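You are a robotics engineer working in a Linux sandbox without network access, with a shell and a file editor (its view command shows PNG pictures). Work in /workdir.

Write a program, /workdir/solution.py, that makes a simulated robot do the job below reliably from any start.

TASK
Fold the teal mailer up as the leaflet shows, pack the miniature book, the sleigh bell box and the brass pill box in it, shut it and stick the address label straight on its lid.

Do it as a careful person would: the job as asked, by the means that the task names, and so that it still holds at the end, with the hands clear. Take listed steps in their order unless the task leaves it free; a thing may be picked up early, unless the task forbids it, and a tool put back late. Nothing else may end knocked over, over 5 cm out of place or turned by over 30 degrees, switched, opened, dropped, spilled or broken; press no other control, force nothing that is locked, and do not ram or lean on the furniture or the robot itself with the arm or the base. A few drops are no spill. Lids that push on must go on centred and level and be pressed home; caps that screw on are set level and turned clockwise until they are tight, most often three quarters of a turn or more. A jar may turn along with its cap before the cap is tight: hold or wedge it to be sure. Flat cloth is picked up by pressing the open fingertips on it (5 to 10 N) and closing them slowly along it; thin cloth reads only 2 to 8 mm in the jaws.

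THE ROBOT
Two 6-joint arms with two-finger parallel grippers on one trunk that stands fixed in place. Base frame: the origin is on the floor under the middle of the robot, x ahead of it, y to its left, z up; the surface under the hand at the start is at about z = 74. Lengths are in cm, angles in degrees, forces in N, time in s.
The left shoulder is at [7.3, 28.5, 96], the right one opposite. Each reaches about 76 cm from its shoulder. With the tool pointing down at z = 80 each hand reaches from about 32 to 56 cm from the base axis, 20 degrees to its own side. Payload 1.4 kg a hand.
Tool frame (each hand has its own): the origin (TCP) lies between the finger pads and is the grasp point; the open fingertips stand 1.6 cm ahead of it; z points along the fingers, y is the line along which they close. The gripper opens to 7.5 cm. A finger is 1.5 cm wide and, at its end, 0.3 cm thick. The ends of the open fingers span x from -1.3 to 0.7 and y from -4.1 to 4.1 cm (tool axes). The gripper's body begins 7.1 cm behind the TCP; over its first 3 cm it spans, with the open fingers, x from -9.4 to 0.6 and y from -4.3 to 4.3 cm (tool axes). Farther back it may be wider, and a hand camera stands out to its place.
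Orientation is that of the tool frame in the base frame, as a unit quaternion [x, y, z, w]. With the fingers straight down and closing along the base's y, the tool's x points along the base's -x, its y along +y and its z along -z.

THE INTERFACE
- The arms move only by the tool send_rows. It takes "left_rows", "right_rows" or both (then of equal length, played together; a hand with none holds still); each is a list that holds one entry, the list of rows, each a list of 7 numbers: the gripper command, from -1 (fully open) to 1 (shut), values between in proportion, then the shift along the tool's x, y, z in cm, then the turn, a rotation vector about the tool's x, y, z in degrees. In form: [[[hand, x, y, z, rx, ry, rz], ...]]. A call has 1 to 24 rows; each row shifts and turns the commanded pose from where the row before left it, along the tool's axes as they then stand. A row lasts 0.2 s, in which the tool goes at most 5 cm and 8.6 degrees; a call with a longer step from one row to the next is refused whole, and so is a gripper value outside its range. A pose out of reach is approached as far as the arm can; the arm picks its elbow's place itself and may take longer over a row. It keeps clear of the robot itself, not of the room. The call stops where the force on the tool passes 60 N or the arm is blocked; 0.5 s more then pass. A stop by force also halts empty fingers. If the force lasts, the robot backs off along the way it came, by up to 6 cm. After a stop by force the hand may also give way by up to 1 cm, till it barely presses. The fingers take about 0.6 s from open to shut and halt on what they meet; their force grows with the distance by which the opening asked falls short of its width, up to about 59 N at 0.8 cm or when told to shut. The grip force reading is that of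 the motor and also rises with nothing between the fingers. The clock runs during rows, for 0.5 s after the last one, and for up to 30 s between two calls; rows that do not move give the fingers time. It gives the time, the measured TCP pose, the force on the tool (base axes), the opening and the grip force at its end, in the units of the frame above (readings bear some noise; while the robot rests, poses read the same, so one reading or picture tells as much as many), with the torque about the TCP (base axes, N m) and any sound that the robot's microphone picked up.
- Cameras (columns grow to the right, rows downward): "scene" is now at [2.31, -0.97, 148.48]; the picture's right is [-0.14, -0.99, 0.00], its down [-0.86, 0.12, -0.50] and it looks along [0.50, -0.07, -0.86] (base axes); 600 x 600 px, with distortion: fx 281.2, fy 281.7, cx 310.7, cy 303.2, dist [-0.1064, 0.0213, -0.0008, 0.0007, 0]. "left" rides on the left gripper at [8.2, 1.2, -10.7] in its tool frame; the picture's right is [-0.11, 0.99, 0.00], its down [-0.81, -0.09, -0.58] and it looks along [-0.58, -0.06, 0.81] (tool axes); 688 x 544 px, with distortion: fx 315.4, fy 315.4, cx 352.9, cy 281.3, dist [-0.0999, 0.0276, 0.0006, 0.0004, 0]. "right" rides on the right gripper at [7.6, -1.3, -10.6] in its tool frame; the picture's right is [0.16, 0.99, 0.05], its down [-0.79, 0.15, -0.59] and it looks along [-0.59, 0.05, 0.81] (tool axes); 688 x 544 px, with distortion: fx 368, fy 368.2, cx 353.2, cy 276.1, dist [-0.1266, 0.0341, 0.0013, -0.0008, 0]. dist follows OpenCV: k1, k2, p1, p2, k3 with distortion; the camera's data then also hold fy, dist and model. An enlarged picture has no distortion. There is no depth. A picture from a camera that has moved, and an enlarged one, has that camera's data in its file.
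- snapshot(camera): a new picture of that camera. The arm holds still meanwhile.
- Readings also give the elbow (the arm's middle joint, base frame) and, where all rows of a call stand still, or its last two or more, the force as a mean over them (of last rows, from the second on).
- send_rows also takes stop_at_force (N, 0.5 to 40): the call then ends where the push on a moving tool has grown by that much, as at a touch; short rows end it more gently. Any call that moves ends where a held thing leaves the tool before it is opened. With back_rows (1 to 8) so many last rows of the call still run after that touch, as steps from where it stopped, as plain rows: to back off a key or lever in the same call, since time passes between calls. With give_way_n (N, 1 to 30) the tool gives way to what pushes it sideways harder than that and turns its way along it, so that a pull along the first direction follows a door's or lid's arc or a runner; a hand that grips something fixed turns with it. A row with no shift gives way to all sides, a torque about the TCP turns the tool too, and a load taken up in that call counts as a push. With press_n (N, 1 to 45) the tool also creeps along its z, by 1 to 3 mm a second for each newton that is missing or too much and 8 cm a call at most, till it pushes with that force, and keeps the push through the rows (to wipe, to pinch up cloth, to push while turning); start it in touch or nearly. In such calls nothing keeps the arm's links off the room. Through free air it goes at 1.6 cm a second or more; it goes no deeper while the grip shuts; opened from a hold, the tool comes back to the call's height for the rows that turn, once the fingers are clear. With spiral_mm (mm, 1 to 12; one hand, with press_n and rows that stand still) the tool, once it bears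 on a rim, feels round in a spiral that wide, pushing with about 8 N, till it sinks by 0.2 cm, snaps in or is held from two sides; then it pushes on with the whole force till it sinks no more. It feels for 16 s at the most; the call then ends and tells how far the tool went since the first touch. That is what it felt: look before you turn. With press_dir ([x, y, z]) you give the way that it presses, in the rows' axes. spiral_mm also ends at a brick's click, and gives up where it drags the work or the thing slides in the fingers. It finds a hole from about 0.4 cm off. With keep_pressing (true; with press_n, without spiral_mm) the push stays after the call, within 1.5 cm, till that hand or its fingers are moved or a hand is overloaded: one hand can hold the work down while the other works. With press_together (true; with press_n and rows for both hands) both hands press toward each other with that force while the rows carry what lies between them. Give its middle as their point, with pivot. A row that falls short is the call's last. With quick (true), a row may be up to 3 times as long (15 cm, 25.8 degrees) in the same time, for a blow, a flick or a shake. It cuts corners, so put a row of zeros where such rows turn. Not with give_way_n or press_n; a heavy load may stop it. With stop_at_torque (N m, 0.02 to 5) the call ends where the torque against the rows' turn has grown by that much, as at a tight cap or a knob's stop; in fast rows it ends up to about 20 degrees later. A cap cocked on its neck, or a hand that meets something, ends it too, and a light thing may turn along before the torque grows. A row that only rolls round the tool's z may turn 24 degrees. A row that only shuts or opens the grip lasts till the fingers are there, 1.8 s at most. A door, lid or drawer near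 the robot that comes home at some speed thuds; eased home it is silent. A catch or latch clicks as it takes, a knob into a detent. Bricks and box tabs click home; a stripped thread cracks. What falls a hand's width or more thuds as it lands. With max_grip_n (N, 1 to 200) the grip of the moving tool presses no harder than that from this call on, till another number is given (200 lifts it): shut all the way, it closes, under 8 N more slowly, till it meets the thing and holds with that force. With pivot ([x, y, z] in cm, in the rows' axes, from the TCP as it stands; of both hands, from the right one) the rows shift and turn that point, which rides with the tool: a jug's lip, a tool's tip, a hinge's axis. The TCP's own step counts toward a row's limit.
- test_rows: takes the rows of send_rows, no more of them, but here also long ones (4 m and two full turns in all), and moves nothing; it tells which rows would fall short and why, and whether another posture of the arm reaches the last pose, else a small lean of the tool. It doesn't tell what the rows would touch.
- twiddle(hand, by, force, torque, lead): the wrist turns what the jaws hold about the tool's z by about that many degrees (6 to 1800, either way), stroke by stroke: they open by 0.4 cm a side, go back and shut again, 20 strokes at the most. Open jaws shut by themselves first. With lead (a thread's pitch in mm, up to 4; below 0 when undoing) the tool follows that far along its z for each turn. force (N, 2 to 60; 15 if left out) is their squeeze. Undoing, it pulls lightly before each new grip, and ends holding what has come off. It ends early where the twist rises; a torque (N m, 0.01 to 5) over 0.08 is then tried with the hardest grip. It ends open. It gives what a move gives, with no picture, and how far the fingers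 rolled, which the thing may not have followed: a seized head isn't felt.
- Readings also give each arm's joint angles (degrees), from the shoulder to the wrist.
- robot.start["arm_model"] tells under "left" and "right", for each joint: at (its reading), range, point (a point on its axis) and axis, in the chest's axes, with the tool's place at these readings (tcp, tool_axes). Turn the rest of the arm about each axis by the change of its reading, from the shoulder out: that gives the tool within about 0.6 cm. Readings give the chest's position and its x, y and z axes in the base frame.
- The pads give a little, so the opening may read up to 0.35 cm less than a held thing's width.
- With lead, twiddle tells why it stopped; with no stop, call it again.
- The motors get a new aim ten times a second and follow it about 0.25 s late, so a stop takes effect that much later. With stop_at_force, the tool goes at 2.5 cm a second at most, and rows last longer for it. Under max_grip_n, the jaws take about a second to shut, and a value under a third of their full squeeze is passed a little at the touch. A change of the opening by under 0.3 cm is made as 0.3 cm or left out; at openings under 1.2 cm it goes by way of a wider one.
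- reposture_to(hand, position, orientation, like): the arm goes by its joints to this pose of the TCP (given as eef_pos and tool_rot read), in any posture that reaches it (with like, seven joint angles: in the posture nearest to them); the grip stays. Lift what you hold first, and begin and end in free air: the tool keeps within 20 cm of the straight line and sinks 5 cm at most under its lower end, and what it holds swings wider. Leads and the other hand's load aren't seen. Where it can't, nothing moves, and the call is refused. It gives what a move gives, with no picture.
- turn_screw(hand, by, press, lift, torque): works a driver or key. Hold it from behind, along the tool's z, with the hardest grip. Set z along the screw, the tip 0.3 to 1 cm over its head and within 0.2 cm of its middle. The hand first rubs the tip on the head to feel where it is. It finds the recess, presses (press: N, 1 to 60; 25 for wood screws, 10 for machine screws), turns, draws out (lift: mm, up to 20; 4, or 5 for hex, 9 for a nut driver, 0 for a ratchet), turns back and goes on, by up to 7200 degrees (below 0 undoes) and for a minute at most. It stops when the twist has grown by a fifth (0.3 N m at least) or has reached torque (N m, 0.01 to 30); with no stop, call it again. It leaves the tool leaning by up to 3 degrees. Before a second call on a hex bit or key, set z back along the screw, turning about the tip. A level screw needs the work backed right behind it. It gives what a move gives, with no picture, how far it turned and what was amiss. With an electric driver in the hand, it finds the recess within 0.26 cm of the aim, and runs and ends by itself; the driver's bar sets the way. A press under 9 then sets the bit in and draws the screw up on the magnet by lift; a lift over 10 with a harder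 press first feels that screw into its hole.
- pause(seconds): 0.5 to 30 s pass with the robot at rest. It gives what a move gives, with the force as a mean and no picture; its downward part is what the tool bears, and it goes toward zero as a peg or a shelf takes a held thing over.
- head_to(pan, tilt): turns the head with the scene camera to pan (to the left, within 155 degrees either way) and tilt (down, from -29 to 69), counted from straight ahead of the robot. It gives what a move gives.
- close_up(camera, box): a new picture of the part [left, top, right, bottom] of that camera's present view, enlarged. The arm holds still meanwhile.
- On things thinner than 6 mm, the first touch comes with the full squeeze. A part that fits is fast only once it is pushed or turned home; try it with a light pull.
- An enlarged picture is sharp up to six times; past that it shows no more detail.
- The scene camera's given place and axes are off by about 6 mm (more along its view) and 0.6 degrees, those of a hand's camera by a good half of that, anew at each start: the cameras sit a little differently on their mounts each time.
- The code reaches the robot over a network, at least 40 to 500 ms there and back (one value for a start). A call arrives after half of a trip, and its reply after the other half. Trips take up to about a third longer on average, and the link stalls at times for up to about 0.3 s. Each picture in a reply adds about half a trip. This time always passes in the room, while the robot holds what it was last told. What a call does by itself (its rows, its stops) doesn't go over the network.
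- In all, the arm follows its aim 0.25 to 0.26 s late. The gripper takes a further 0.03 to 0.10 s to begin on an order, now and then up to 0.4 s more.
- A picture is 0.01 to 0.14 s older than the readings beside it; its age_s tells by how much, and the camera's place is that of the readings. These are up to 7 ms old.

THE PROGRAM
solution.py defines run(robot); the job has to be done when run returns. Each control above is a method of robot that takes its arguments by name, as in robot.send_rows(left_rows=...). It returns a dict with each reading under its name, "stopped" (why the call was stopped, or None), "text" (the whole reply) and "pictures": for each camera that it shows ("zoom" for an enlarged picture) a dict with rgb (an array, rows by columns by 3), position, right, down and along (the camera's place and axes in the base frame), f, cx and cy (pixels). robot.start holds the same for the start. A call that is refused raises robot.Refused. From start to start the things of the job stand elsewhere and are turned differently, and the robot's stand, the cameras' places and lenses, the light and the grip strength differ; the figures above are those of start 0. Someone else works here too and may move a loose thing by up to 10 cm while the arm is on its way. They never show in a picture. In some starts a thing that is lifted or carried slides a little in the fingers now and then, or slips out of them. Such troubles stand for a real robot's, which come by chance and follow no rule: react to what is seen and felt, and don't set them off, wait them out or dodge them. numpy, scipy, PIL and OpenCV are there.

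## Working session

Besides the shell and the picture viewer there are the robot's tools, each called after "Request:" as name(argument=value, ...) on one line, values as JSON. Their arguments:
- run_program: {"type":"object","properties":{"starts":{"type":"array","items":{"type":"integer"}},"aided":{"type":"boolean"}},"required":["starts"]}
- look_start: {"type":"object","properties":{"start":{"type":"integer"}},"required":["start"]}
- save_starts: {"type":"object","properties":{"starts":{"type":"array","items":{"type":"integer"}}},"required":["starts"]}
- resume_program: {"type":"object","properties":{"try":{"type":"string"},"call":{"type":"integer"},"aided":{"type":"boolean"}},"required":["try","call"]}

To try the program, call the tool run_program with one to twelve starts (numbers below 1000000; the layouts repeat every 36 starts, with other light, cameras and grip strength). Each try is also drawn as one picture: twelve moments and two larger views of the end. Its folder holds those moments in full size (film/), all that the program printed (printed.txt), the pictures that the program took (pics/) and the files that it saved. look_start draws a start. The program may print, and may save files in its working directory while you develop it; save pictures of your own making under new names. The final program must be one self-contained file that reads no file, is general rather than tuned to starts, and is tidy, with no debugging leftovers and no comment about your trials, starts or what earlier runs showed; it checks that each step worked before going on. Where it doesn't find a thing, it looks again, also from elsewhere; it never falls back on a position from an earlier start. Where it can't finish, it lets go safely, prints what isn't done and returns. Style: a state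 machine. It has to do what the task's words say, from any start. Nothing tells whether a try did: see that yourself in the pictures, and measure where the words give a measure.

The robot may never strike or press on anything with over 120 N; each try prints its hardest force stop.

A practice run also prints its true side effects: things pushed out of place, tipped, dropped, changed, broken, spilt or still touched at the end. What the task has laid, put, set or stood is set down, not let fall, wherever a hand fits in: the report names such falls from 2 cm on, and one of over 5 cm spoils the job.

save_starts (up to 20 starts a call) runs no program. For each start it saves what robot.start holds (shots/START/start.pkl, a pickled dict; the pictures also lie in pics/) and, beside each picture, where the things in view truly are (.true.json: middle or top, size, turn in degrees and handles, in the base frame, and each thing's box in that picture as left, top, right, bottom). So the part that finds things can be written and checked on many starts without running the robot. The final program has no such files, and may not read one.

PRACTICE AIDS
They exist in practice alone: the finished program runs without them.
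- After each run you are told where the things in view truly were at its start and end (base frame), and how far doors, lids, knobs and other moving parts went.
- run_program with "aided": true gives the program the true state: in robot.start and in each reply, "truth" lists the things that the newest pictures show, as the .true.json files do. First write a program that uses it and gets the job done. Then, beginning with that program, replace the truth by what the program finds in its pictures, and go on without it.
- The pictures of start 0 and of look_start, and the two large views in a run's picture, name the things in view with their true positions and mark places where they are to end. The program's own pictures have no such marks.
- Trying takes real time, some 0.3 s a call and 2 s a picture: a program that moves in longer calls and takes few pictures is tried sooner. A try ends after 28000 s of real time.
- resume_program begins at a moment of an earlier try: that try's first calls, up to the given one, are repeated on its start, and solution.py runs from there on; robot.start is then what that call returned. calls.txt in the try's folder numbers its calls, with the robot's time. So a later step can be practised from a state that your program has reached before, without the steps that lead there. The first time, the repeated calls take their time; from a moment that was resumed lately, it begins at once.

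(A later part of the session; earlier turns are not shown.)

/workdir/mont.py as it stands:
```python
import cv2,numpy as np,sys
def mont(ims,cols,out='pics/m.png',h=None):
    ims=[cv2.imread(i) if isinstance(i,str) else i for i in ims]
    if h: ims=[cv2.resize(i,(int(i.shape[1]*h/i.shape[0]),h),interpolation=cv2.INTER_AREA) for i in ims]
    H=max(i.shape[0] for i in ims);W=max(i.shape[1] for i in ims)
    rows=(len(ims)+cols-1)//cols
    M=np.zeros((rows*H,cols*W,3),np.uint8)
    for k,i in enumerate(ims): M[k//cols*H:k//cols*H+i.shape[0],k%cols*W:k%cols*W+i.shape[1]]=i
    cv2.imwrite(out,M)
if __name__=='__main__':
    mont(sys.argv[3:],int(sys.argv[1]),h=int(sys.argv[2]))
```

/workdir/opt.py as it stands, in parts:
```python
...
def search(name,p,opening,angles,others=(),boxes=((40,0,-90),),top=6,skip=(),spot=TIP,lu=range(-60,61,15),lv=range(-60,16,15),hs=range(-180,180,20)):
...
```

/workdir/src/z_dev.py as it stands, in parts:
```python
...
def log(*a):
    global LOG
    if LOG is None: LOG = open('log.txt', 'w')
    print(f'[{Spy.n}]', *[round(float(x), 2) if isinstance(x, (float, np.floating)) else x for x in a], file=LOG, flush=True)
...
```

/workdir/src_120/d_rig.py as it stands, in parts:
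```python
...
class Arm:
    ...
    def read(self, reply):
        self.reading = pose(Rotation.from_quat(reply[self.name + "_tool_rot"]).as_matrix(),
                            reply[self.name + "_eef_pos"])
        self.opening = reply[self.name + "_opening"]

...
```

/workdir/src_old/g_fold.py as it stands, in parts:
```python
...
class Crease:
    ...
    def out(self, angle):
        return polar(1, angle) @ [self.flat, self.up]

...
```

Request:
run_program(starts=[137,138], aided=true)

```text
start 137: the program ran to its end; ended at 292 s after 185 calls; force stops 0; side effects: none; picture: runs/121_start137/film.png
truly, at the start (base frame, cm): teal mailer middle [38.4, -2.0, 74.1], turned -72.0 degrees; miniature book middle [54.2, -46.3, 75.4], turned 114.0 degrees; teal mailer inside top [38.8, -1.8, 74.2], turned -72.0 degrees; sleigh bell box middle [51.2, -33.0, 75.5], turned 13.0 degrees; brass pill box middle [51.8, -40.6, 75.4], turned 155.0 degrees; address label middle [38.7, 34.6, 81.4], turned -67.0 degrees; teal mailer left front ear middle [26.2, 6.8, 74.1], turned to -0.0 degrees (shut 90.0, open 0.0); teal mailer left outer wall middle [34.4, 10.4, 74.1], turned to -0.0 degrees (shut 90.0, open 0.0); teal mailer left wall top middle [33.3, 13.7, 74.1], turned to 0.0 degrees (shut 90.0, open 0.0); teal mailer front wall middle [29.9, -4.8, 74.1], turned to 0.0 degrees (shut 90.0, open 0.0); teal mailer left inner wall middle [32.2, 17.0, 74.1], turned to 0.0 degrees (shut 90.0, open 0.0); teal mailer left back ear middle [43.1, 12.3, 74.1], turned to 0.0 degrees (shut 90.0, open 0.0); teal mailer back wall middle [47.1, 0.9, 74.1], turned to -0.0 degrees (shut 90.0, open 0.0); teal mailer right front ear middle [33.8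, -16.3, 74.1], turned to -0.0 degrees (shut 90.0, open 0.0); teal mailer right outer wall middle [42.5, -14.3, 74.1], turned to -0.0 degrees (shut 90.0, open 0.0); teal mailer left lid wing middle [52.1, 14.2, 74.1], turned to 0.0 degrees (shut 90.0, open 0.0)
truly, at the end (base frame, cm): teal mailer middle [40.5, -1.3, 74.1], turned -89.0 degrees; miniature book middle [54.2, -46.3, 75.4], turned 114.0 degrees; teal mailer inside top [40.9, -1.3, 74.2], turned -89.0 degrees; sleigh bell box middle [51.2, -33.0, 75.5], turned 13.0 degrees; brass pill box middle [51.8, -40.6, 75.4], turned 155.0 degrees; address label middle [38.7, 34.6, 81.4], turned -67.0 degrees; label feeder middle [42.2, 36.0, 77.7], turned -67.0 degrees; order tray middle [52.9, -39.4, 74.6], turned 27.0 degrees; mailing carton back flap middle [59.8, 34.7, 83.7], turned to 4.0 degrees (shut -90.0, open 60.0); mailing carton right flap middle [62.5, 45.0, 83.3], turned to 5.0 degrees (shut -90.0, open 60.0); teal mailer right inner wall middle [40.7, -21.3, 74.1], turned to -0.0 degrees (shut 90.0, open 0.0); teal mailer left inner wall middle [40.2, 18.6, 74.1], turned to -0.0 degrees (shut 90.0, open 0.0); teal mailer right front ear middle [34.2, -13.6, 77.0], turned to -0.5 degrees (shut 90.0, open 0.0); teal mailer right wall top middle [40.7, -17.8, 74.1], turned to -0.0 degrees (shut 90.0, open 0.0); teal mailer left wall top middle [40.2, 15.1, 74.1], turned to 0.0 degrees (shut 90.0, open 0.0); teal mailer left front ear middle [33.8, 10.7, 77.0], turned to -0.5 degrees (shut 90.0, open 0.0)
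truly, parts that move: teal mailer left front ear turns from 90 (shut) to 0 (open) degrees: -0 at the start, -0.5 to 0.4 on the way, -0.5 at the end; teal mailer left outer wall turns from 90 (shut) to 0 (open) degrees: -0 at the start, -0 to 3.2 on the way, 0 at the end; teal mailer left wall top turns from 90 (shut) to 0 (open) degrees: 0 at the start, 0 to 0 on the way, 0 at the end; teal mailer front wall turns from 90 (shut) to 0 (open) degrees: 0 at the start, 0 to 134.4 on the way, 79.8 at the end; teal mailer left inner wall turns from 90 (shut) to 0 (open) degrees: 0 at the start, 0 to 0 on the way, -0 at the end; teal mailer left back ear turns from 90 (shut) to 0 (open) degrees: 0 at the start, 0 to 0.5 on the way, 0.5 at the end; teal mailer back wall turns from 90 (shut) to 0 (open) degrees: -0 at the start, -0 to 5.7 on the way, -0 at the end; teal mailer right front ear turns from 90 (shut) to 0 (open) degrees: -0 at the start, -0.5 to -0 on the way, -0.5 at the end

start 138: the program ran to its end; ended at 1009 s after 522 calls; force stops 0; side effects: none; picture: runs/121_start138/film.png
truly, at the start (base frame, cm): teal mailer middle [46.1, 16.1, 74.9], turned -76.0 degrees; miniature book middle [51.2, -30.6, 76.2], turned -57.0 degrees; teal mailer inside top [46.4, 16.2, 75.1], turned -76.0 degrees; sleigh bell box middle [42.7, -18.9, 76.4], turned -75.0 degrees; brass pill box middle [46.9, -25.6, 76.2], turned 125.0 degrees; address label middle [32.1, 45.2, 82.3], turned -84.0 degrees; label feeder middle [35.8, 45.5, 78.5], turned -84.0 degrees; teal mailer left inner wall middle [41.2, 35.4, 74.9], turned to 0.0 degrees (shut 90.0, open 0.0); teal mailer left wall top middle [42.0, 32.0, 74.9], turned to 0.0 degrees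 (shut 90.0, open 0.0); teal mailer left front ear middle [34.5, 25.6, 74.9], turned to -0.0 degrees (shut 90.0, open 0.0); teal mailer left outer wall middle [42.9, 28.7, 74.9], turned to -0.0 degrees (shut 90.0, open 0.0); mailing carton front flap middle [59.1, 50.0, 84.5], turned to 6.0 degrees (shut -90.0, open 60.0); order tray middle [46.4, -25.3, 75.4], turned 30.0 degrees; teal mailer left back ear middle [51.8, 30.0, 74.9], turned to 0.0 degrees (shut 90.0, open 0.0); mailing carton right flap middle [63.6, 40.3, 84.1], turned to 5.0 degrees (shut -90.0, open 60.0); teal mailer front wall middle [37.3, 13.9, 74.9], turned to 0.0 degrees (shut 90.0, open 0.0)
truly, at the end (base frame, cm): teal mailer middle [45.2, 11.5, 74.9], turned -92.0 degrees; miniature book middle [51.2, -30.6, 76.2], turned -57.0 degrees; teal mailer inside top [45.6, 11.5, 75.1], turned -92.0 degrees; sleigh bell box middle [42.7, -18.9, 76.4], turned -75.0 degrees; brass pill box middle [46.9, -25.7, 76.2], turned 125.0 degrees; address label middle [32.1, 45.2, 82.3], turned -84.0 degrees; label feeder middle [35.8, 45.5, 78.5], turned -84.0 degrees; mailing carton front flap middle [59.1, 50.0, 84.5], turned to 6.0 degrees (shut -90.0, open 60.0); teal mailer left inner wall middle [46.0, 31.4, 75.0], turned to 0.2 degrees (shut 90.0, open 0.0); teal mailer left front ear middle [36.8, 24.0, 75.4], turned to 0.4 degrees (shut 90.0, open 0.0); order tray middle [46.4, -25.4, 75.4], turned 30.0 degrees; teal mailer left wall top middle [45.9, 28.0, 75.0], turned to 0.3 degrees (shut 90.0, open 0.0); teal mailer left outer wall middle [45.7, 24.5, 75.0], turned to 0.3 degrees (shut 90.0, open 0.0); mailing carton right flap middle [63.6, 40.3, 84.1], turned to 5.0 degrees (shut -90.0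, open 60.0); mailing carton left flap middle [67.4, 56.9, 84.1], turned to 7.0 degrees (shut -90.0, open 60.0)
truly, parts that move: teal mailer left inner wall turns from 90 (shut) to 0 (open) degrees: 0 at the start, 0 to 0.3 on the way, 0.2 at the end; teal mailer left wall top turns from 90 (shut) to 0 (open) degrees: 0 at the start, 0 to 0.4 on the way, 0.3 at the end; teal mailer left front ear turns from 90 (shut) to 0 (open) degrees: -0 at the start, -0 to 0.6 on the way, 0.4 at the end; teal mailer left outer wall turns from 90 (shut) to 0 (open) degrees: -0 at the start, -0 to 4.5 on the way, 0.3 at the end; mailing carton front flap turns from -90 (shut) to 60 (open) degrees: 6 at the start, 6 to 6 on the way, 6 at the end; teal mailer left back ear turns from 90 (shut) to 0 (open) degrees: 0 at the start, 0 to 1.1 on the way, 1 at the end; mailing carton right flap turns from -90 (shut) to 60 (open) degrees: 5 at the start, 5 to 5 on the way, 5 at the end; teal mailer front wall turns from 90 (shut) to 0 (open) degrees: 0 at the start, 0 to 46.2 on the way, 9.1 at the end
Trouble trying to raise the front wall: a move was cut short (stopped in row 12 (left hand): the arm was blocked; the commanded pose is now the measured one)
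Trouble trying to raise the front wall: a move was cut short (stopped in row 13 (left hand): the arm was blocked (arm near the other arm); the commanded pose is now the measured one)
Not done: raise the front wall, raise the back wall, fold the right ears in, fold the left ears in, make room for the right side, bend the right side up, roll the right side over, set the left ears again, make room for the left side, bend the left side up, roll the left side over, make room for packing, pack the pill box, pack the sleigh bell box, pack the book, make room for the lid, fold the right wing, fold the left wing, fold the tuck flap, lower the lid, shut the lid, turn the box to the label, peel the label, lay the label on the lid, press the label down straight
```

```bash
cd /workdir; awk '/crease the front wall/{p=1} p' runs/121_start137/log.txt | cut -c1-170; echo; head -130 runs/121_start138/log.txt | grep -v "pin before" | cut -c1-190
```

```text
[132] STATE crease the front wall 
[134] LOOK [39.5 -1.1] -85.7  285/289 | true Wr=22 @39.2,-1.7,-86
[136] left 309 297 miss [-0.02 -0.2   0.04]
[136] sight left 309 297 [ 0.02 -0.18  0.05] [ 0.04 -0.07  0.04]
[138] pin before 8 | [-2.6 -7.7  0.3] [ 1.1  0.7 -3.5] 0.0
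[139] pin before 22 | [-2.5 -7.8  0.2] [  1.1   0.6 -11.5] 0.0
[140] pinned | [-3.  -8.2 -0.2] [  0.8   0.6 -24. ] 0.0
[144] shut 0.26 0.26
[147] tipped front=44 back=6 Ol=3 Wr=28 @37.8,-2.2,-85 tilt45 | [11.4  9.5 18.2] [-0.1 -1.   2.3] 0.26
[153] unpinned Wr=28 @39.2,-1.8,-87 tilt20 | [11.4 16.   9.8] [-0.9  1.1 -0.2] 0.26
[156] laid Wr=28 @40.4,-1.1,-89 tilt1 | [11.4 18.3  1.8] [-0.5 -0.  -0.3] 0.26
[159] released Wr=23 @40.4,-1.1,-89 | [16.1 18.3  3.9] [ 0.7 -1.3  0. ] 2.44
[161] LOOK [40.7 -0.6] -89.1 front=21 Wr=23 414/420 | true  @40.4,-1.1,-89
[162] STATE raise the front wall 
[164] LOOK [40.7 -0.6] -89.0  329/335 | true front=21 @40.4,-1.1,-89
[166] left 227 223 miss [-0.05 -0.05  0.01]
[166] sight left 227 223 [-0.04 -0.05  0.02] [-0.   -0.01  0.  ]
[168] pin before 8 | [1.2 4.8 0.4] [ 0.8 -0.1 -1.4] 0.0
[169] pin before 24 | [1.1 4.8 0.2] [ 1.2 -0.  -9.3] 0.0
[170] pinned | [ 0.9  4.2 -0.4] [  0.1  -0.1 -24. ] 0.0
[174] under front=21 @40.5,-1.3,-89 | [  2.5 -11.5   0.4] [-0.3  0.6 -1.5] 0.0
[178] over front=134 @40.6,-1.3,-89 | [ 2.5 -2.3  3.5] [ 0.   3.9 -4.2] 0.0
[184] LOOK [40.9 -0.8] -89.3 front=79 578/599 | true  @40.5,-1.3,-89
[185] END cpu 15.23

[0] STATE find the blank 
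[1] anchor left [ 28.03  46.98 103.  ]
[2] anchored [ 28.04  46.95 103.  ]
[2] anchor right [ 27.97 -47.05 102.95]
[3] anchored [ 27.97 -47.05 102.95]
[6] blank [46.18 16.02 74.94] -76.06 417 423.0  @46.1,16.1,-76
[7] STATE survey the table 
[8] {'tray': (array([ 46.1, -25.1]), 30), 'carton': (array([65.7, 48.9]), 60)} 0.38 [(46.4, -25.3, 75.4, 30.0, 0)]
[8] label [32.38 45.   82.44] -84.0 0.64 [(32.1, 45.2, 82.3, -84.0, 0)]
[9] STATE calibrate the left arm 
[12] left 290 266 miss [-0.06  0.32  0.48]
[15] left 250 220 miss [-0.05 -0.31  0.03]
[18] left 265 236 miss [-0.03  0.04  0.13]
[21] left 104 103 miss [-0.16 -0.16 -0.01]
[24] left 153 151 miss [-0.01  0.25 -0.22]
[27] left 172 158 miss [ 0.37  0.31 -0.04]
[30] left 181 167 miss [ 0.48  0.07 -0.07]
[33] left 202 195 miss [-0.01 -0.18  0.14]
[36] left 226 197 miss [0.31 0.14 0.09]
[39] left 259 235 miss [-0.07  0.16 -0.11]
[39] 10 camera [ 0.39  0.15 -0.44] zeros [-0.2  0.   0.3  0.8  0.7 -1.4]
[41] LOOK [46.2 16. ] -76.0  417/423 | true  @46.1,16.1,-76
[42] STATE calibrate the right arm 
[46] right 241 219 miss [-0.58 -1.68 -0.62]
[49] right 284 256 miss [-0.16  0.05  0.02]
[52] right 234 207 miss [ 2.5   0.5  -0.17]
[55] right 177 173 miss [-0.38  0.16  0.05]
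[58] right 102 101 miss [ 0.18 -0.27 -0.01]
[61] right 141 135 miss [ 0.33 -0.07 -0.05]
[64] right 186 174 miss [ 0.23  0.   -0.07]
[67] right 140 138 miss [0.42 0.   0.14]
[70] right 283 251 miss [-0.22  0.11  0.01]
[73] right 249 227 miss [ 0.54 -0.42 -0.1 ]
[73] 10 camera [ 0.32 -0.17 -0.05] zeros [ 0.5  3.  -6.  10.1  0.8 -1.7]
[75] LOOK [46.2 16. ] -76.1  417/423 | true  @46.1,16.1,-76
[76] STATE lay the blank ready 
[77] LOOK [46.2 16. ] -76.0  418/423 | true  @46.1,16.1,-76
[77] goal [43. 13.] -90.0
[77] plan (2.1, (-15.7, 6.85, 0), (15.7, -6.85, 0))
[80] touch [-0.03 -0.16]
[81] skim [-0.06 -0.08  0.03 -0.03] [-0.08 -0.    0.1  -0.16]
[82] skim [ 0.15  0.05  0.03 -0.03] [-0.    0.03  0.05 -0.16]
[83] skim [ 0.11  0.06  0.18 -0.03] [ 0.1   0.2   0.11 -0.16]
[84] skim [ 0.03  0.13  0.09 -0.14] [ 0.12  0.14  0.12 -0.16]
[85] skim [ 0.01  0.21  0.03 -0.14] [ 0.17  0.12  0.08 -0.16]
[86] skim [ 0.05  0.21 -0.03 -0.14] [ 0.14  0.03  0.07 -0.16]
[87] skim [ 0.05  0.26 -0.02 -0.14] [ 0.07 -0.06  0.07 -0.16]
[88] skim [ 0.04  0.2   0.03 -0.14] [-0.09 -0.07  0.01 -0.16]
[89] skim [ 0.04  0.21 -0.   -0.14] [-0.09 -0.07  0.   -0.16]
[93] LOOK [44.6 12.8] -85.0  421/428 | true  @44.5,12.8,-85
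[93] dragged [43. 13.] -90.0  @44.5,12.8,-85
[94] STATE lift the lid's wing 
[95] LOOK [44.6 12.8] -85.0 front=-1 back=0 Wr=-1 422/428 | true  @44.5,12.8,-85
[97] LOOK [44.6 12.8] -85.0  416/425 | true  @44.5,12.8,-85
[99] left 169 161 miss [ 0.14 -0.08  0.22]
[99] sight left 169 161 [ 0.11 -0.02  0.09] [0.03 0.01 0.02]
[103] pinned | [-5.  16.3 -1. ] [ -0.4  -0.6 -25. ] 0.0
[107] pushed | [11.3 19.9  1.2] [-10.9   2.9  -3.5] 5.54
[108] up 0.5 0 | [11.2 19.8  1.3] [-11.4   1.9  -1.1] 5.54
[109] up 1.1 1 | [11.1 19.8  1.3] [-10.9   1.   -0.1] 5.54
[110] up 1.7 1 | [11.1 19.8  1.4] [-11.6   2.3  -0. ] 5.54
[111] up 2.3 2 | [11.1 19.9  1.8] [-11.7   2.2  -0. ] 5.57
[112] up 2.9 6 | [11.1 19.8  2.1] [-11.8   2.   -0.1] 5.57
[113] up 3.5 10 | [11.  19.8  2.3] [-11.5   1.    0.4] 5.57
[114] up 4.1 12 | [10.9 19.8  3. ] [-12.5   2.6  -0.6] 5.57
[115] up 4.1 20 | [10.8 19.9  3.6] [-10.6   2.2  -1. ] 5.54
[116] up 4.7 26 | [ 4.2 18.7  6.5] [-1.1  0.6  0.1] 5.47
[118] pry 111 Wr=17 @44.5,12.8,-85 | [ 4.2 18.8  6.5] [-0.8  0.5  0.2] 5.47
[121] tipshift [-0.32 -0.35 -0.15]
[121] LOOK [44.7 12.8] -85.1 Wr=18 404/425 | true Wr=17 @44.5,12.8,-85
[124] STATE crease the front wall 
[126] LOOK [44.7 12.8] -85.1  265/282 | true Wr=17 @44.5,12.8,-85
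[128] left 314 282 miss [-0.06 -0.09 -0.01]
[128] sight left 314 282 [ 0.03 -0.06  0.01] [ 0.04 -0.02  0.05]
[132] pinned | [-3.4 -8.6 -0.4] [  1.1   1.  -24.9] 0.0
[136] shut 0.25 0.25
[139] tipped front=44 back=6 Ol=4 Wr=28 @42.8,12.6,-85 tilt45 | [11.   9.2 17.6] [ 1.7 -1.6  2. ] 0.25
[145] unpinned Wr=24 @44.8,13.5,-89 tilt18 | [11.2 16.1  9.5] [-1.1  1.7  0.1] 0.25
[148] laid Wr=27 @45.2,13.8,-88 tilt2 | [11.4 18.7  1.8] [ 0.  -0.3 -0.3] 0.25
[151] released Wr=22 @46.7,11.5,-93 tilt4 | [15.9 18.4  3.7] [ 0.8 -0.6  0.5] 2.46
[153] LOOK [47.  11.5] -93.1 front=21 Wr=18 405/410 | true front=21 @46.8,11.5,-93
[154] STATE raise the front wall 
[156] LOOK [47.  11.5] -93.1  342/352 | true front=21 @46.8,11.5,-93
[158] left 253 238 miss [ 0.05 -0.03  0.03]
[158] sight left 253 238 [ 0.06 -0.05  0.06] [ 0.02 -0.01  0.01]
[162] pinned | [ 0.9  4.2 -0.4] [  0.5   0.3 -24.2] 0.0
[166] under  @46.8,11.5,-93 | [  2.5 -13.1   0.2] [-1.1  3.2 -2.2] 0.0
[167] TEXT ['right hand out of reach, approached as far as the arm can: row 11 (row 11: the arm would meet the other arm; short by 0.5 cm and 0.0 degrees)']
[168] TEXT ['stopped in row 12 (left hand): the arm was blocked; the commanded pose is now the measured one']
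[168] TROUBLE ['raise_front:1471', 'work:1210', 'move:474', 'follow:501'] a move was cut short (stopped in row 12 (left hand): the arm was blocked; the commanded pose is now the measured one
[170] anchor left [ 27.81  45.55 104.74]
[171] anchored [ 27.26  47.03 103.16]
[173] anchor right [ 28.03 -46.57 102.4 ]
[174] anchored [ 28.13 -46.37 102.62]
[175] STATE lay the blank ready 
[176] LOOK [46.7 11.8] -93.3  337/420 | true  @46.5,11.8,-93
[176] goal [43. 13.] -90.0
[176] plan (2.1, (-15.7, 6.85, 0), (15.7, -6.85, 0))
[179] touch [-0.02 -0.23]
[180] skim [-0.14 -0.17  0.02 -0.02] [-0.25  0.05  0.05 -0.23]
[181] skim [ 0.06  0.02  0.05 -0.02] [-0.2  -0.05  0.09 -0.23]
[182] skim [ 0.13 -0.27  0.07 -0.02] [ 0.13  0.02  0.09 -0.23]
[183] skim [ 0.39 -0.01  0.03 -0.02] [ 0.17  0.12  0.11 -0.23]
[184] skim [ 0.5  -0.05  0.06 -0.02] [ 0.32  0.01  0.12 -0.23]
[185] skim [ 0.39  0.05  0.05 -0.02] [ 0.35 -0.03  0.1  -0.23]
[186] skim [ 0.37  0.05  0.04 -0.02] [ 0.31 -0.02  0.09 -0.23]
[190] LOOK [44.3 12.4] -87.8  345/423 | true front=9 @44.1,12.4,-88
[190] dragged [43. 13.] -90.0 front=9 @44.1,12.4,-88
[191] STATE lift the lid's wing 
[192] LOOK [44.3 12.4] -87.8 front=9 back=0 Wr=18 411/426 | true front=9 @44.1,12.4,-88
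[193] STATE crease the front wall 
[195] LOOK [44.2 12.4] -87.8  295/305 | true front=9 @44.1,12.4,-88
[197] left 307 289 miss [-0.   -0.09  0.04]
[197] sight left 307 289 [ 0.03 -0.07  0.04] [ 0.02 -0.01  0.02]
[201] pinned | [-3.4 -8.6 -0.4] [  0.9   0.8 -24.5] 0.0
[205] shut 0.25 0.25
[208] tipped front=46 back=4 Ol=4 Wr=28 @42.3,12.3,-88 tilt46 | [11.   9.2 17.7] [ 2.6 -2.1  2.2] 0.25
[214] unpinned Wr=26 @44.2,13.0,-91 tilt19 | [11.1 15.8  9.5] [-0.8  1.4 -0.2] 0.25
[217] laid Wr=27 @44.8,13.0,-90 tilt1 | [11.4 18.6  1.6] [-0.   0.2 -0.1] 0.25
[220] released Wr=19 @45.5,11.6,-92 | [16.1 18.5  3.9] [ 0.1 -0.1  0.3] 2.46
[222] LOOK [45.6 11.6] -92.0 front=21 Wr=19 408/420 | true front=21 @45.5,11.6,-92
[223] STATE raise the front wall 1
```

```bash
cd /workdir && grep -E "under|over |released|laid" runs/121_start138/log.txt | cut -c1-150; R=runs/121_start138; python3 mont.py 2 520 $R/p150_s.jpg $R/p151_r.jpg $R/p165_s.jpg $R/p166_r.jpg
```

```text
[148] laid Wr=27 @45.2,13.8,-88 tilt2 | [11.4 18.7  1.8] [ 0.  -0.3 -0.3] 0.25
[151] released Wr=22 @46.7,11.5,-93 tilt4 | [15.9 18.4  3.7] [ 0.8 -0.6  0.5] 2.46
[166] under  @46.8,11.5,-93 | [  2.5 -13.1   0.2] [-1.1  3.2 -2.2] 0.0
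[217] laid Wr=27 @44.8,13.0,-90 tilt1 | [11.4 18.6  1.6] [-0.   0.2 -0.1] 0.25
[220] released Wr=19 @45.5,11.6,-92 | [16.1 18.5  3.9] [ 0.1 -0.1  0.3] 2.46
[235] under  @45.5,11.6,-92 | [  2.8 -13.2   0.2] [-1.4  3.3 -2.8] 0.0
[239] over front=9 @45.5,11.6,-92 | [ 4.  -1.1  2.2] [ 0.3 -0.2  0.1] 0.0
[287] laid Wr=28 @44.5,12.6,-91 tilt1 | [11.3 18.5  1.6] [ 0.2  0.  -0.2] 0.25
[290] released Wr=19 @45.5,11.9,-94 | [15.8 18.4  3.7] [ 1.  -0.1  0.5] 2.46
[305] under  @45.5,11.9,-94 | [  2.7 -13.2   0.2] [-1.5  3.4 -2.7] 0.0
[354] laid Wr=28 @44.7,12.7,-91 | [11.5 18.7  1.4] [-0.5  0.3  0.3] 0.25
[357] released Wr=19 @44.7,12.6,-91 | [16.1 18.6  3.9] [0.1 0.  0.1] 2.46
[372] under  @44.7,12.6,-91 | [  2.7 -12.7   0.3] [-0.9  2.3 -2.1] 0.0
[376] over front=9 @44.7,12.6,-91 | [ 4.5 -0.8  1.9] [ 0.3 -0.6  0.3] 0.0
[423] laid Wr=28 @44.9,12.6,-91 tilt1 | [11.6 18.6  1.6] [-0.3 -0.2 -0.3] 0.25
[426] released Wr=19 @44.8,12.5,-91 | [16.1 18.7  3.9] [ 0.  -0.1 -0.1] 2.46
[441] under  @44.8,12.5,-91 | [  2.8 -13.1   0.2] [-1.3  3.4 -2.7] 0.0
[445] over front=9 @44.8,12.5,-91 | [ 4.5 -0.8  1.8] [ 0.5 -0.6  0.5] 0.0
[492] laid Wr=28 @44.8,12.6,-90 tilt1 | [11.6 18.6  1.5] [-0.1 -0.2 -0.3] 0.25
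[495] released Wr=19 @45.2,11.5,-92 | [16.1 18.8  4.3] [-0.5  0.4 -0.3] 2.46
[510] under  @45.2,11.5,-92 | [  2.9 -13.1   0.2] [-1.8  3.3 -3. ] 0.0
[514] over front=9 @45.2,11.5,-92 | [ 4.6 -1.   1.8] [ 1.  -0.9  0.9] 0.0
```

View /workdir/pics/m.png

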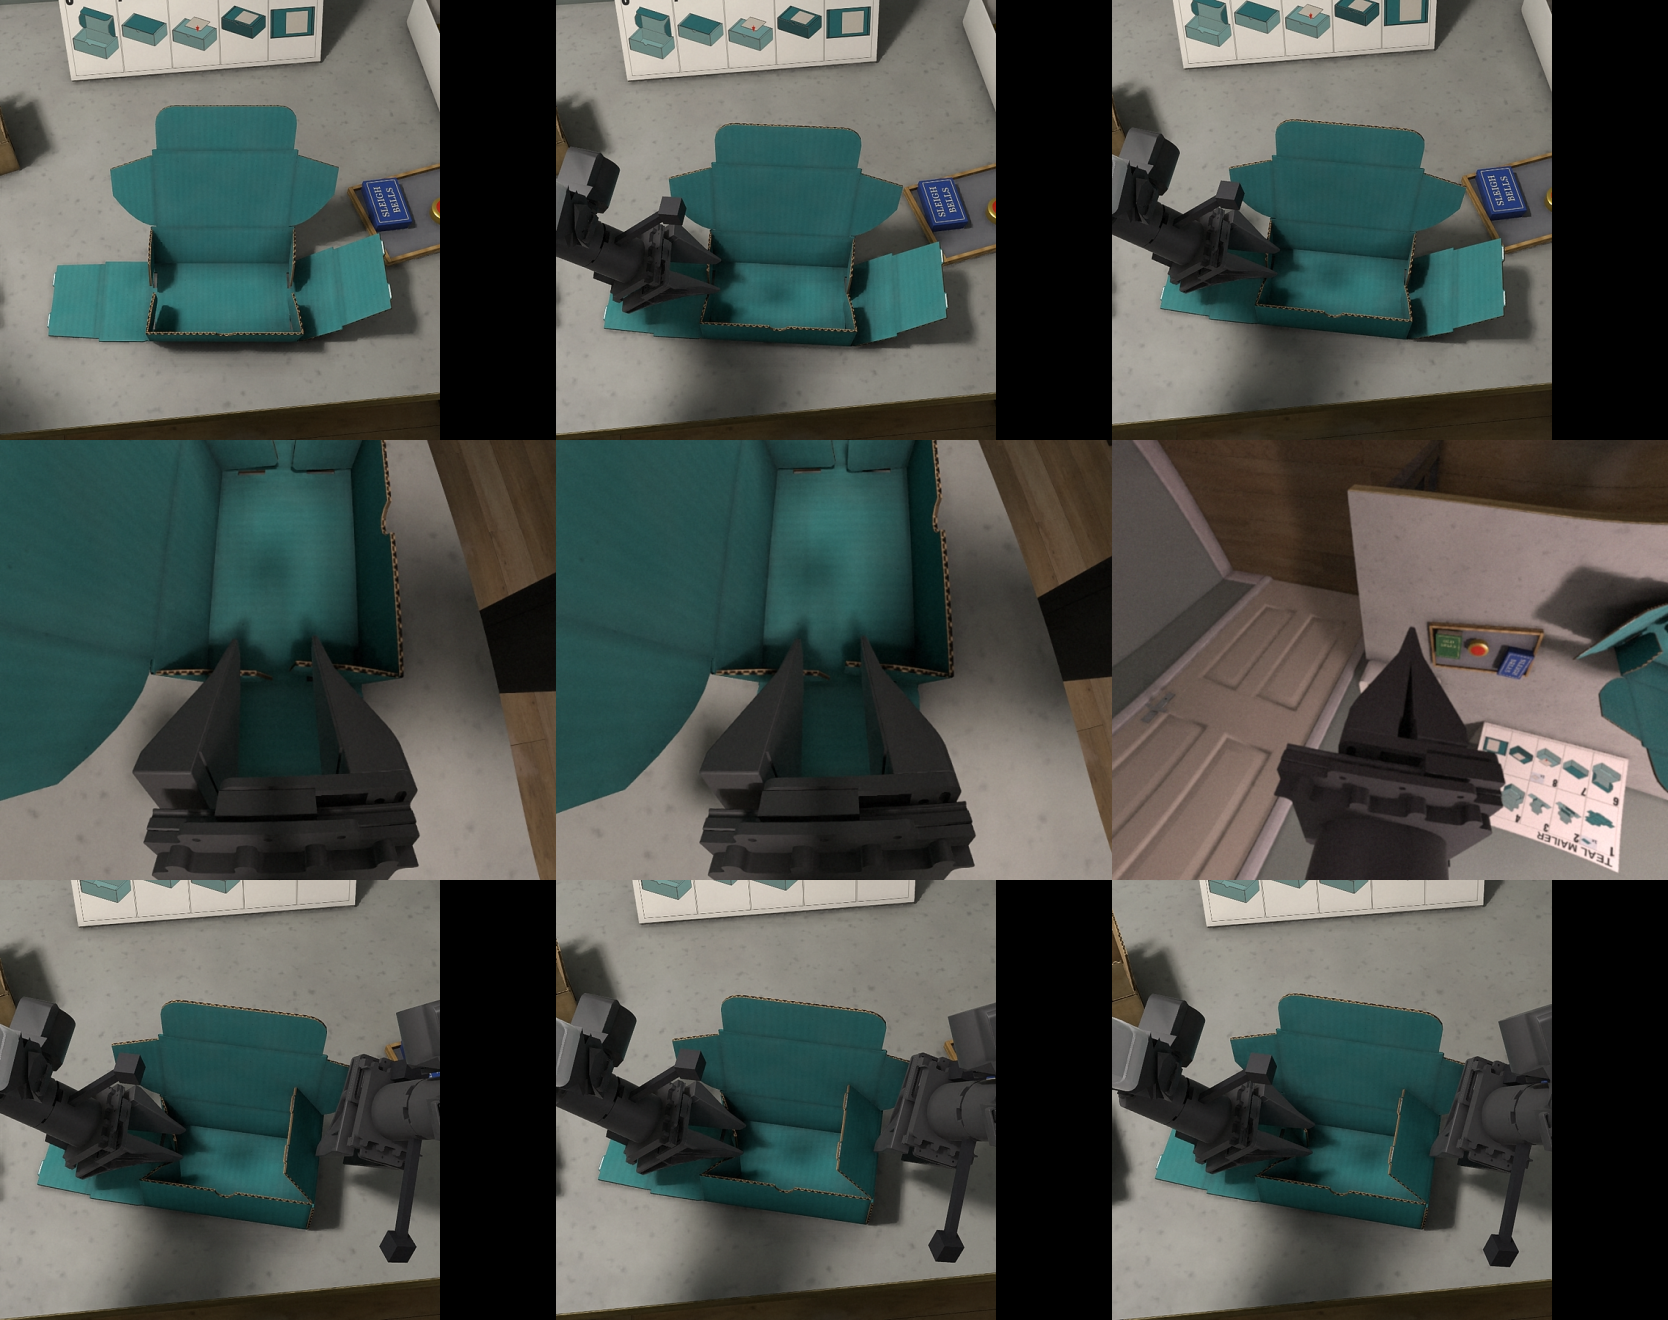

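```bash
cd /workdir; P=runs/120_start137/pics; python3 mont.py 3 440 $P/486_zoom.png $P/490_zoom.png $P/494_zoom.png $P/491_left.png $P/495_left.png $P/496_right.png $P/501_zoom.png $P/505_zoom.png $P/507_zoom.png; sed -n 436,466p runs/120_start137/calls.txt | tr '\n' ';'
```

```text
436 849.5 s close_up;437 849.9 s close_up;438 854.3 s send_rows;439 855.5 s send_rows;440 858.3 s send_rows;441 858.4 s close_up;442 858.5 s snapshot;443 858.6 s snapshot;444 861.4 s send_rows;445 861.5 s close_up;446 861.6 s snapshot;447 861.7 s snapshot;448 865.5 s send_rows;449 871.0 s send_rows;450 874.4 s send_rows;451 876.9 s send_rows;452 877.0 s close_up;453 877.2 s snapshot;454 877.5 s close_up;455 878.9 s send_rows;456 879.0 s close_up;457 880.5 s send_rows;458 880.6 s close_up;459 882.3 s send_rows;460 885.9 s send_rows;461 889.7 s send_rows;462 890.6 s reposture_to;463 894.0 s send_rows;464 897.0 s send_rows;465 897.8 s reposture_to;466 897.9 s close_up;
```

View /workdir/pics/m.png

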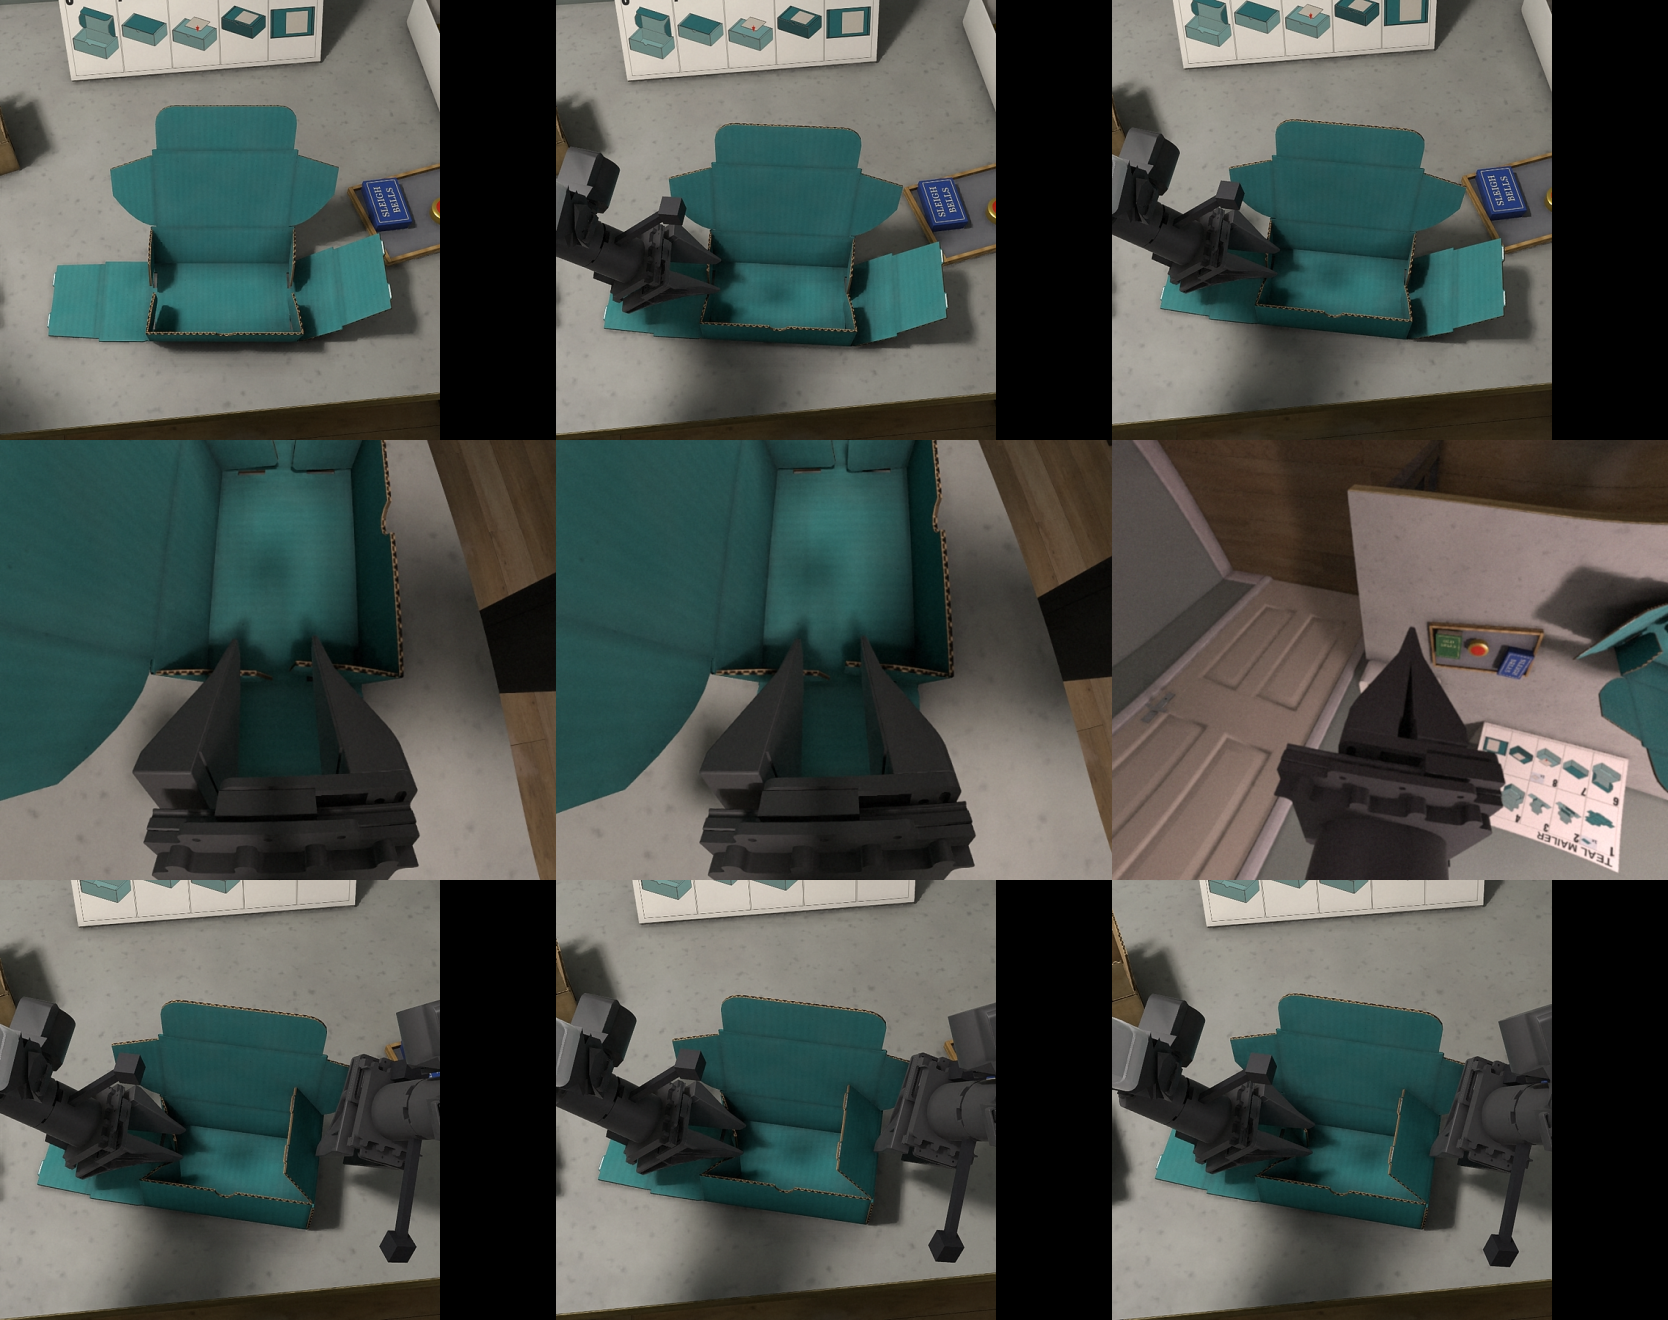

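```bash
cd /workdir && cat > slid.py <<'EOF'
import sys,re,glob
for r in sum([sorted(glob.glob(f'runs/{a}*')) for a in sys.argv[1:]],[]):
    try: L=open(r+'/log.txt').read().splitlines()
    except: continue
    on=False;out=[]
    for l in L:
        if 'STATE' in l:
            on='roll the right' in l
            if on: out.append('||')
        m=re.search(r'LOOK \[\s*(\S+)\s+(\S+?)\s*\] (\S+)',l)
        if on and m:
            t='%s,%s,%d'%(m[1],m[2],float(m[3]))
            if not out or out[-1]!=t: out.append(t)
    print(r[5:],' '.join(out))
EOF
python3 slid.py 118_ 119_; grep -B14 -A2 "passed its limit" runs/11[89]_start26/log.txt | cut -c1-200; grep -n "def press_ears" -A82 src/g_fold.py | grep -E "peek|feel|log"
```

```text
118_start1 || 40.5,-2.7,-90 40.4,-2.7,-90 40.5,-2.7,-90 40.4,-2.7,-90 40.4,-2.3,-89
118_start12 || 42.9,-2.7,-90 42.9,-2.6,-90 43.,-2.6,-90 42.9,-2.5,-90 || 42.8,-3.4,-91 42.9,-3.3,-90
118_start19 || 41.6,2.7,-89 41.6,2.8,-89 41.5,2.8,-90 41.6,3.,-89
118_start2 || 40.1,-4.,-89 40.1,-3.5,-88
118_start20 || 40.2,1.,-90 40.3,1.,-90 40.3,0.9,-90 40.2,1.2,-90
118_start26 || 40.6,-2.,-89 40.7,-2.,-89 40.6,-0.6,-90 40.6,0.2,-91 40.5,0.8,-91 ||
118_start28 || 42.8,0.5,-89 42.8,1.1,-88
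118_start31 || 39.,16.5,-88 39.,16.6,-88
118_start33 || 41.1,-0.2,-90 40.5,-0.,-93 40.3,0.2,-95 || 40.6,-0.,-90 40.1,0.2,-92 40.2,0.3,-91 40.,0.5,-92 40.9,0.2,-87
118_start34 || 40.6,-11.6,-90 40.6,-11.5,-90 40.6,-11.6,-90 40.6,-11.5,-90 40.5,-11.5,-89
118_start4 || 40.2,4.,-89 40.2,4.,-90 40.2,4.,-89 40.2,4.1,-89 40.5,4.2,-88
118_start5 || 42.5,7.9,-90 42.5,8.,-90 42.4,8.1,-90 42.1,8.8,-90
119_start0 || 42.7,-1.6,-89 42.7,-1.5,-89
119_start10 || 41.6,-6.8,-91 41.7,-6.8,-91 41.8,-6.8,-90
119_start11 || 40.4,20.2,-89 40.4,20.3,-89 40.4,20.3,-90 39.8,19.7,-91
119_start12 || 42.8,-3.,-90 42.9,-3.,-91 || 43.1,-2.8,-89 43.3,-2.6,-88
119_start13 || 40.1,10.5,-89 39.9,10.6,-89 39.8,10.6,-89 || 39.8,10.7,-89 39.8,10.6,-89 40.1,10.8,-87
119_start16 || 40.1,-5.4,-90 40.1,-5.3,-90
119_start2 || 40.,-3.5,-89 40.,-3.4,-89 40.2,-3.3,-89 || 40.3,-3.3,-89 40.1,-3.3,-89 40.1,-3.2,-89 40.2,-2.8,-89
119_start25 || 40.2,6.7,-86 40.3,7.,-85 || 40.3,7.,-85 40.4,7.,-85 40.4,6.9,-85 40.3,7.3,-85
119_start26 || 40.7,-1.7,-89 40.7,-1.6,-89 40.5,-0.5,-90 40.5,-0.,-90 40.6,0.1,-90 40.6,0.,-90 41.9,0.7,-85
119_start30 
119_start7 || 43.3,-1.9,-90 44.1,-1.3,-91 || 44.1,-1.3,-91 44.2,-1.3,-91 44.4,-1.2,-91 44.3,-1.1,-92 44.5,-0.4,-91
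119_start9 || 40.2,12.9,-88 40.2,13.,-88
runs/118_start26/log.txt-[330] low FEl=130 BEl=122 Or=79 Tr=49 Ir=73 FEr=97 Wr=-3 @42.0,3.6,-80 | [6.3 3.2 5.8] [ -2.2   4.4 -19.2] 3.7
runs/118_start26/log.txt-[332] squeezed FEl=130 BEl=122 Tr=12 Ir=122 Wr=-3 @42.0,3.6,-80 | [6.3 3.3 5.7] [ -0.3   3.6 -15.9] 1.94
runs/118_start26/log.txt-[333] TEXT ['stopped in row 2 (right hand): the held thing left the tool; the commanded pose is now the measured one']
runs/118_start26/log.txt-[336] squeezed FEl=140 Tr=56 Ir=121 Wr=-3 @42.6,3.9,-85 | [6.1 2.8 4.7] [  0.9   0.7 -11.2] 0.96
runs/118_start26/log.txt-[340] leaned 0.88 FEl=130 Tr=70 Ir=109 @42.1,3.2,-86 | [6.7 2.7 2.5] [ 2.8  5.3 -3.9] 1.08
runs/118_start26/log.txt-[342] palm [ 7.7 -4.2  7. ] FEl=131 Tr=69 Ir=111 @42.3,3.3,-85 | [7.  2.3 1.3] [  0.3  15.3 -33.3] 1.06
runs/118_start26/log.txt-[345] leaned 0.95 FEl=130 Tr=77 Ir=103 @42.4,3.2,-85 | [6.8 3.1 2.4] [ 3.3  1.5 -0.6] 1.08
runs/118_start26/log.txt-[347] palm [ 7.9 -4.1  6.9] FEl=129 Tr=76 Ir=104 @42.4,3.2,-85 | [7.2 2.4 1.2] [  0.7  14.5 -32.2] 1.08
runs/118_start26/log.txt-[350] leaned 0.8 back=86 FEl=127 Tr=79 Ir=101 @42.4,3.0,-85 | [7.  3.1 2.3] [ 3.3  1.1 -0.3] 1.06
runs/118_start26/log.txt-[352] palm [ 8.  -4.1  6.9] back=85 FEl=127 Tr=80 Ir=101 @42.4,3.0,-85 | [7.4 2.4 1.1] [  0.5  14.7 -32.2] 1.03
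runs/118_start26/log.txt-[353] TEXT ['heard: click, click']
runs/118_start26/log.txt-[354] TEXT ['stopped in row 4 (right hand): the held thing left the tool; the commanded pose is now the measured one']
runs/118_start26/log.txt-[356] leaned 1.02 FEl=101 Tr=83 Ir=98 @42.2,2.7,-85 | [7.1 3.  2.3] [-1.2  1.8 -2.6] 0.89
runs/118_start26/log.txt-[358] palm [ 8.3 -4.2  6.9] FEl=100 Tr=82 Ir=98 @42.2,2.7,-85 | [7.7 2.3 1.1] [  0.1  15.7 -33.7] 0.89
runs/118_start26/log.txt:[359] TEXT ['stopped in row 2 (right hand): the force on the tool passed its limit at 83 N (the readings are from after the stop); the commanded pose is now the measured one']
runs/118_start26/log.txt:[359] TROUBLE ['first_side:1651', 'roll_side:1639', 'move:450', 'follow:475'] a move was cut short (stopped in row 2 (right hand): the force on the tool passed its limit at 83
runs/118_start26/log.txt-[361] anchor left [ 27.26  46.86 103.81]
runs/118_start26/log.txt-[362] anchored [ 27.37  46.96 104.21]
271-            self.peek(f'pressed {force:.0f} {shift:.1f}', arm)
315-        self.peek('rolling', arm)
324-            self.feel('followed', arm, holder)
326-        self.peek('135', arm)
328-        self.peek('low', arm)
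```

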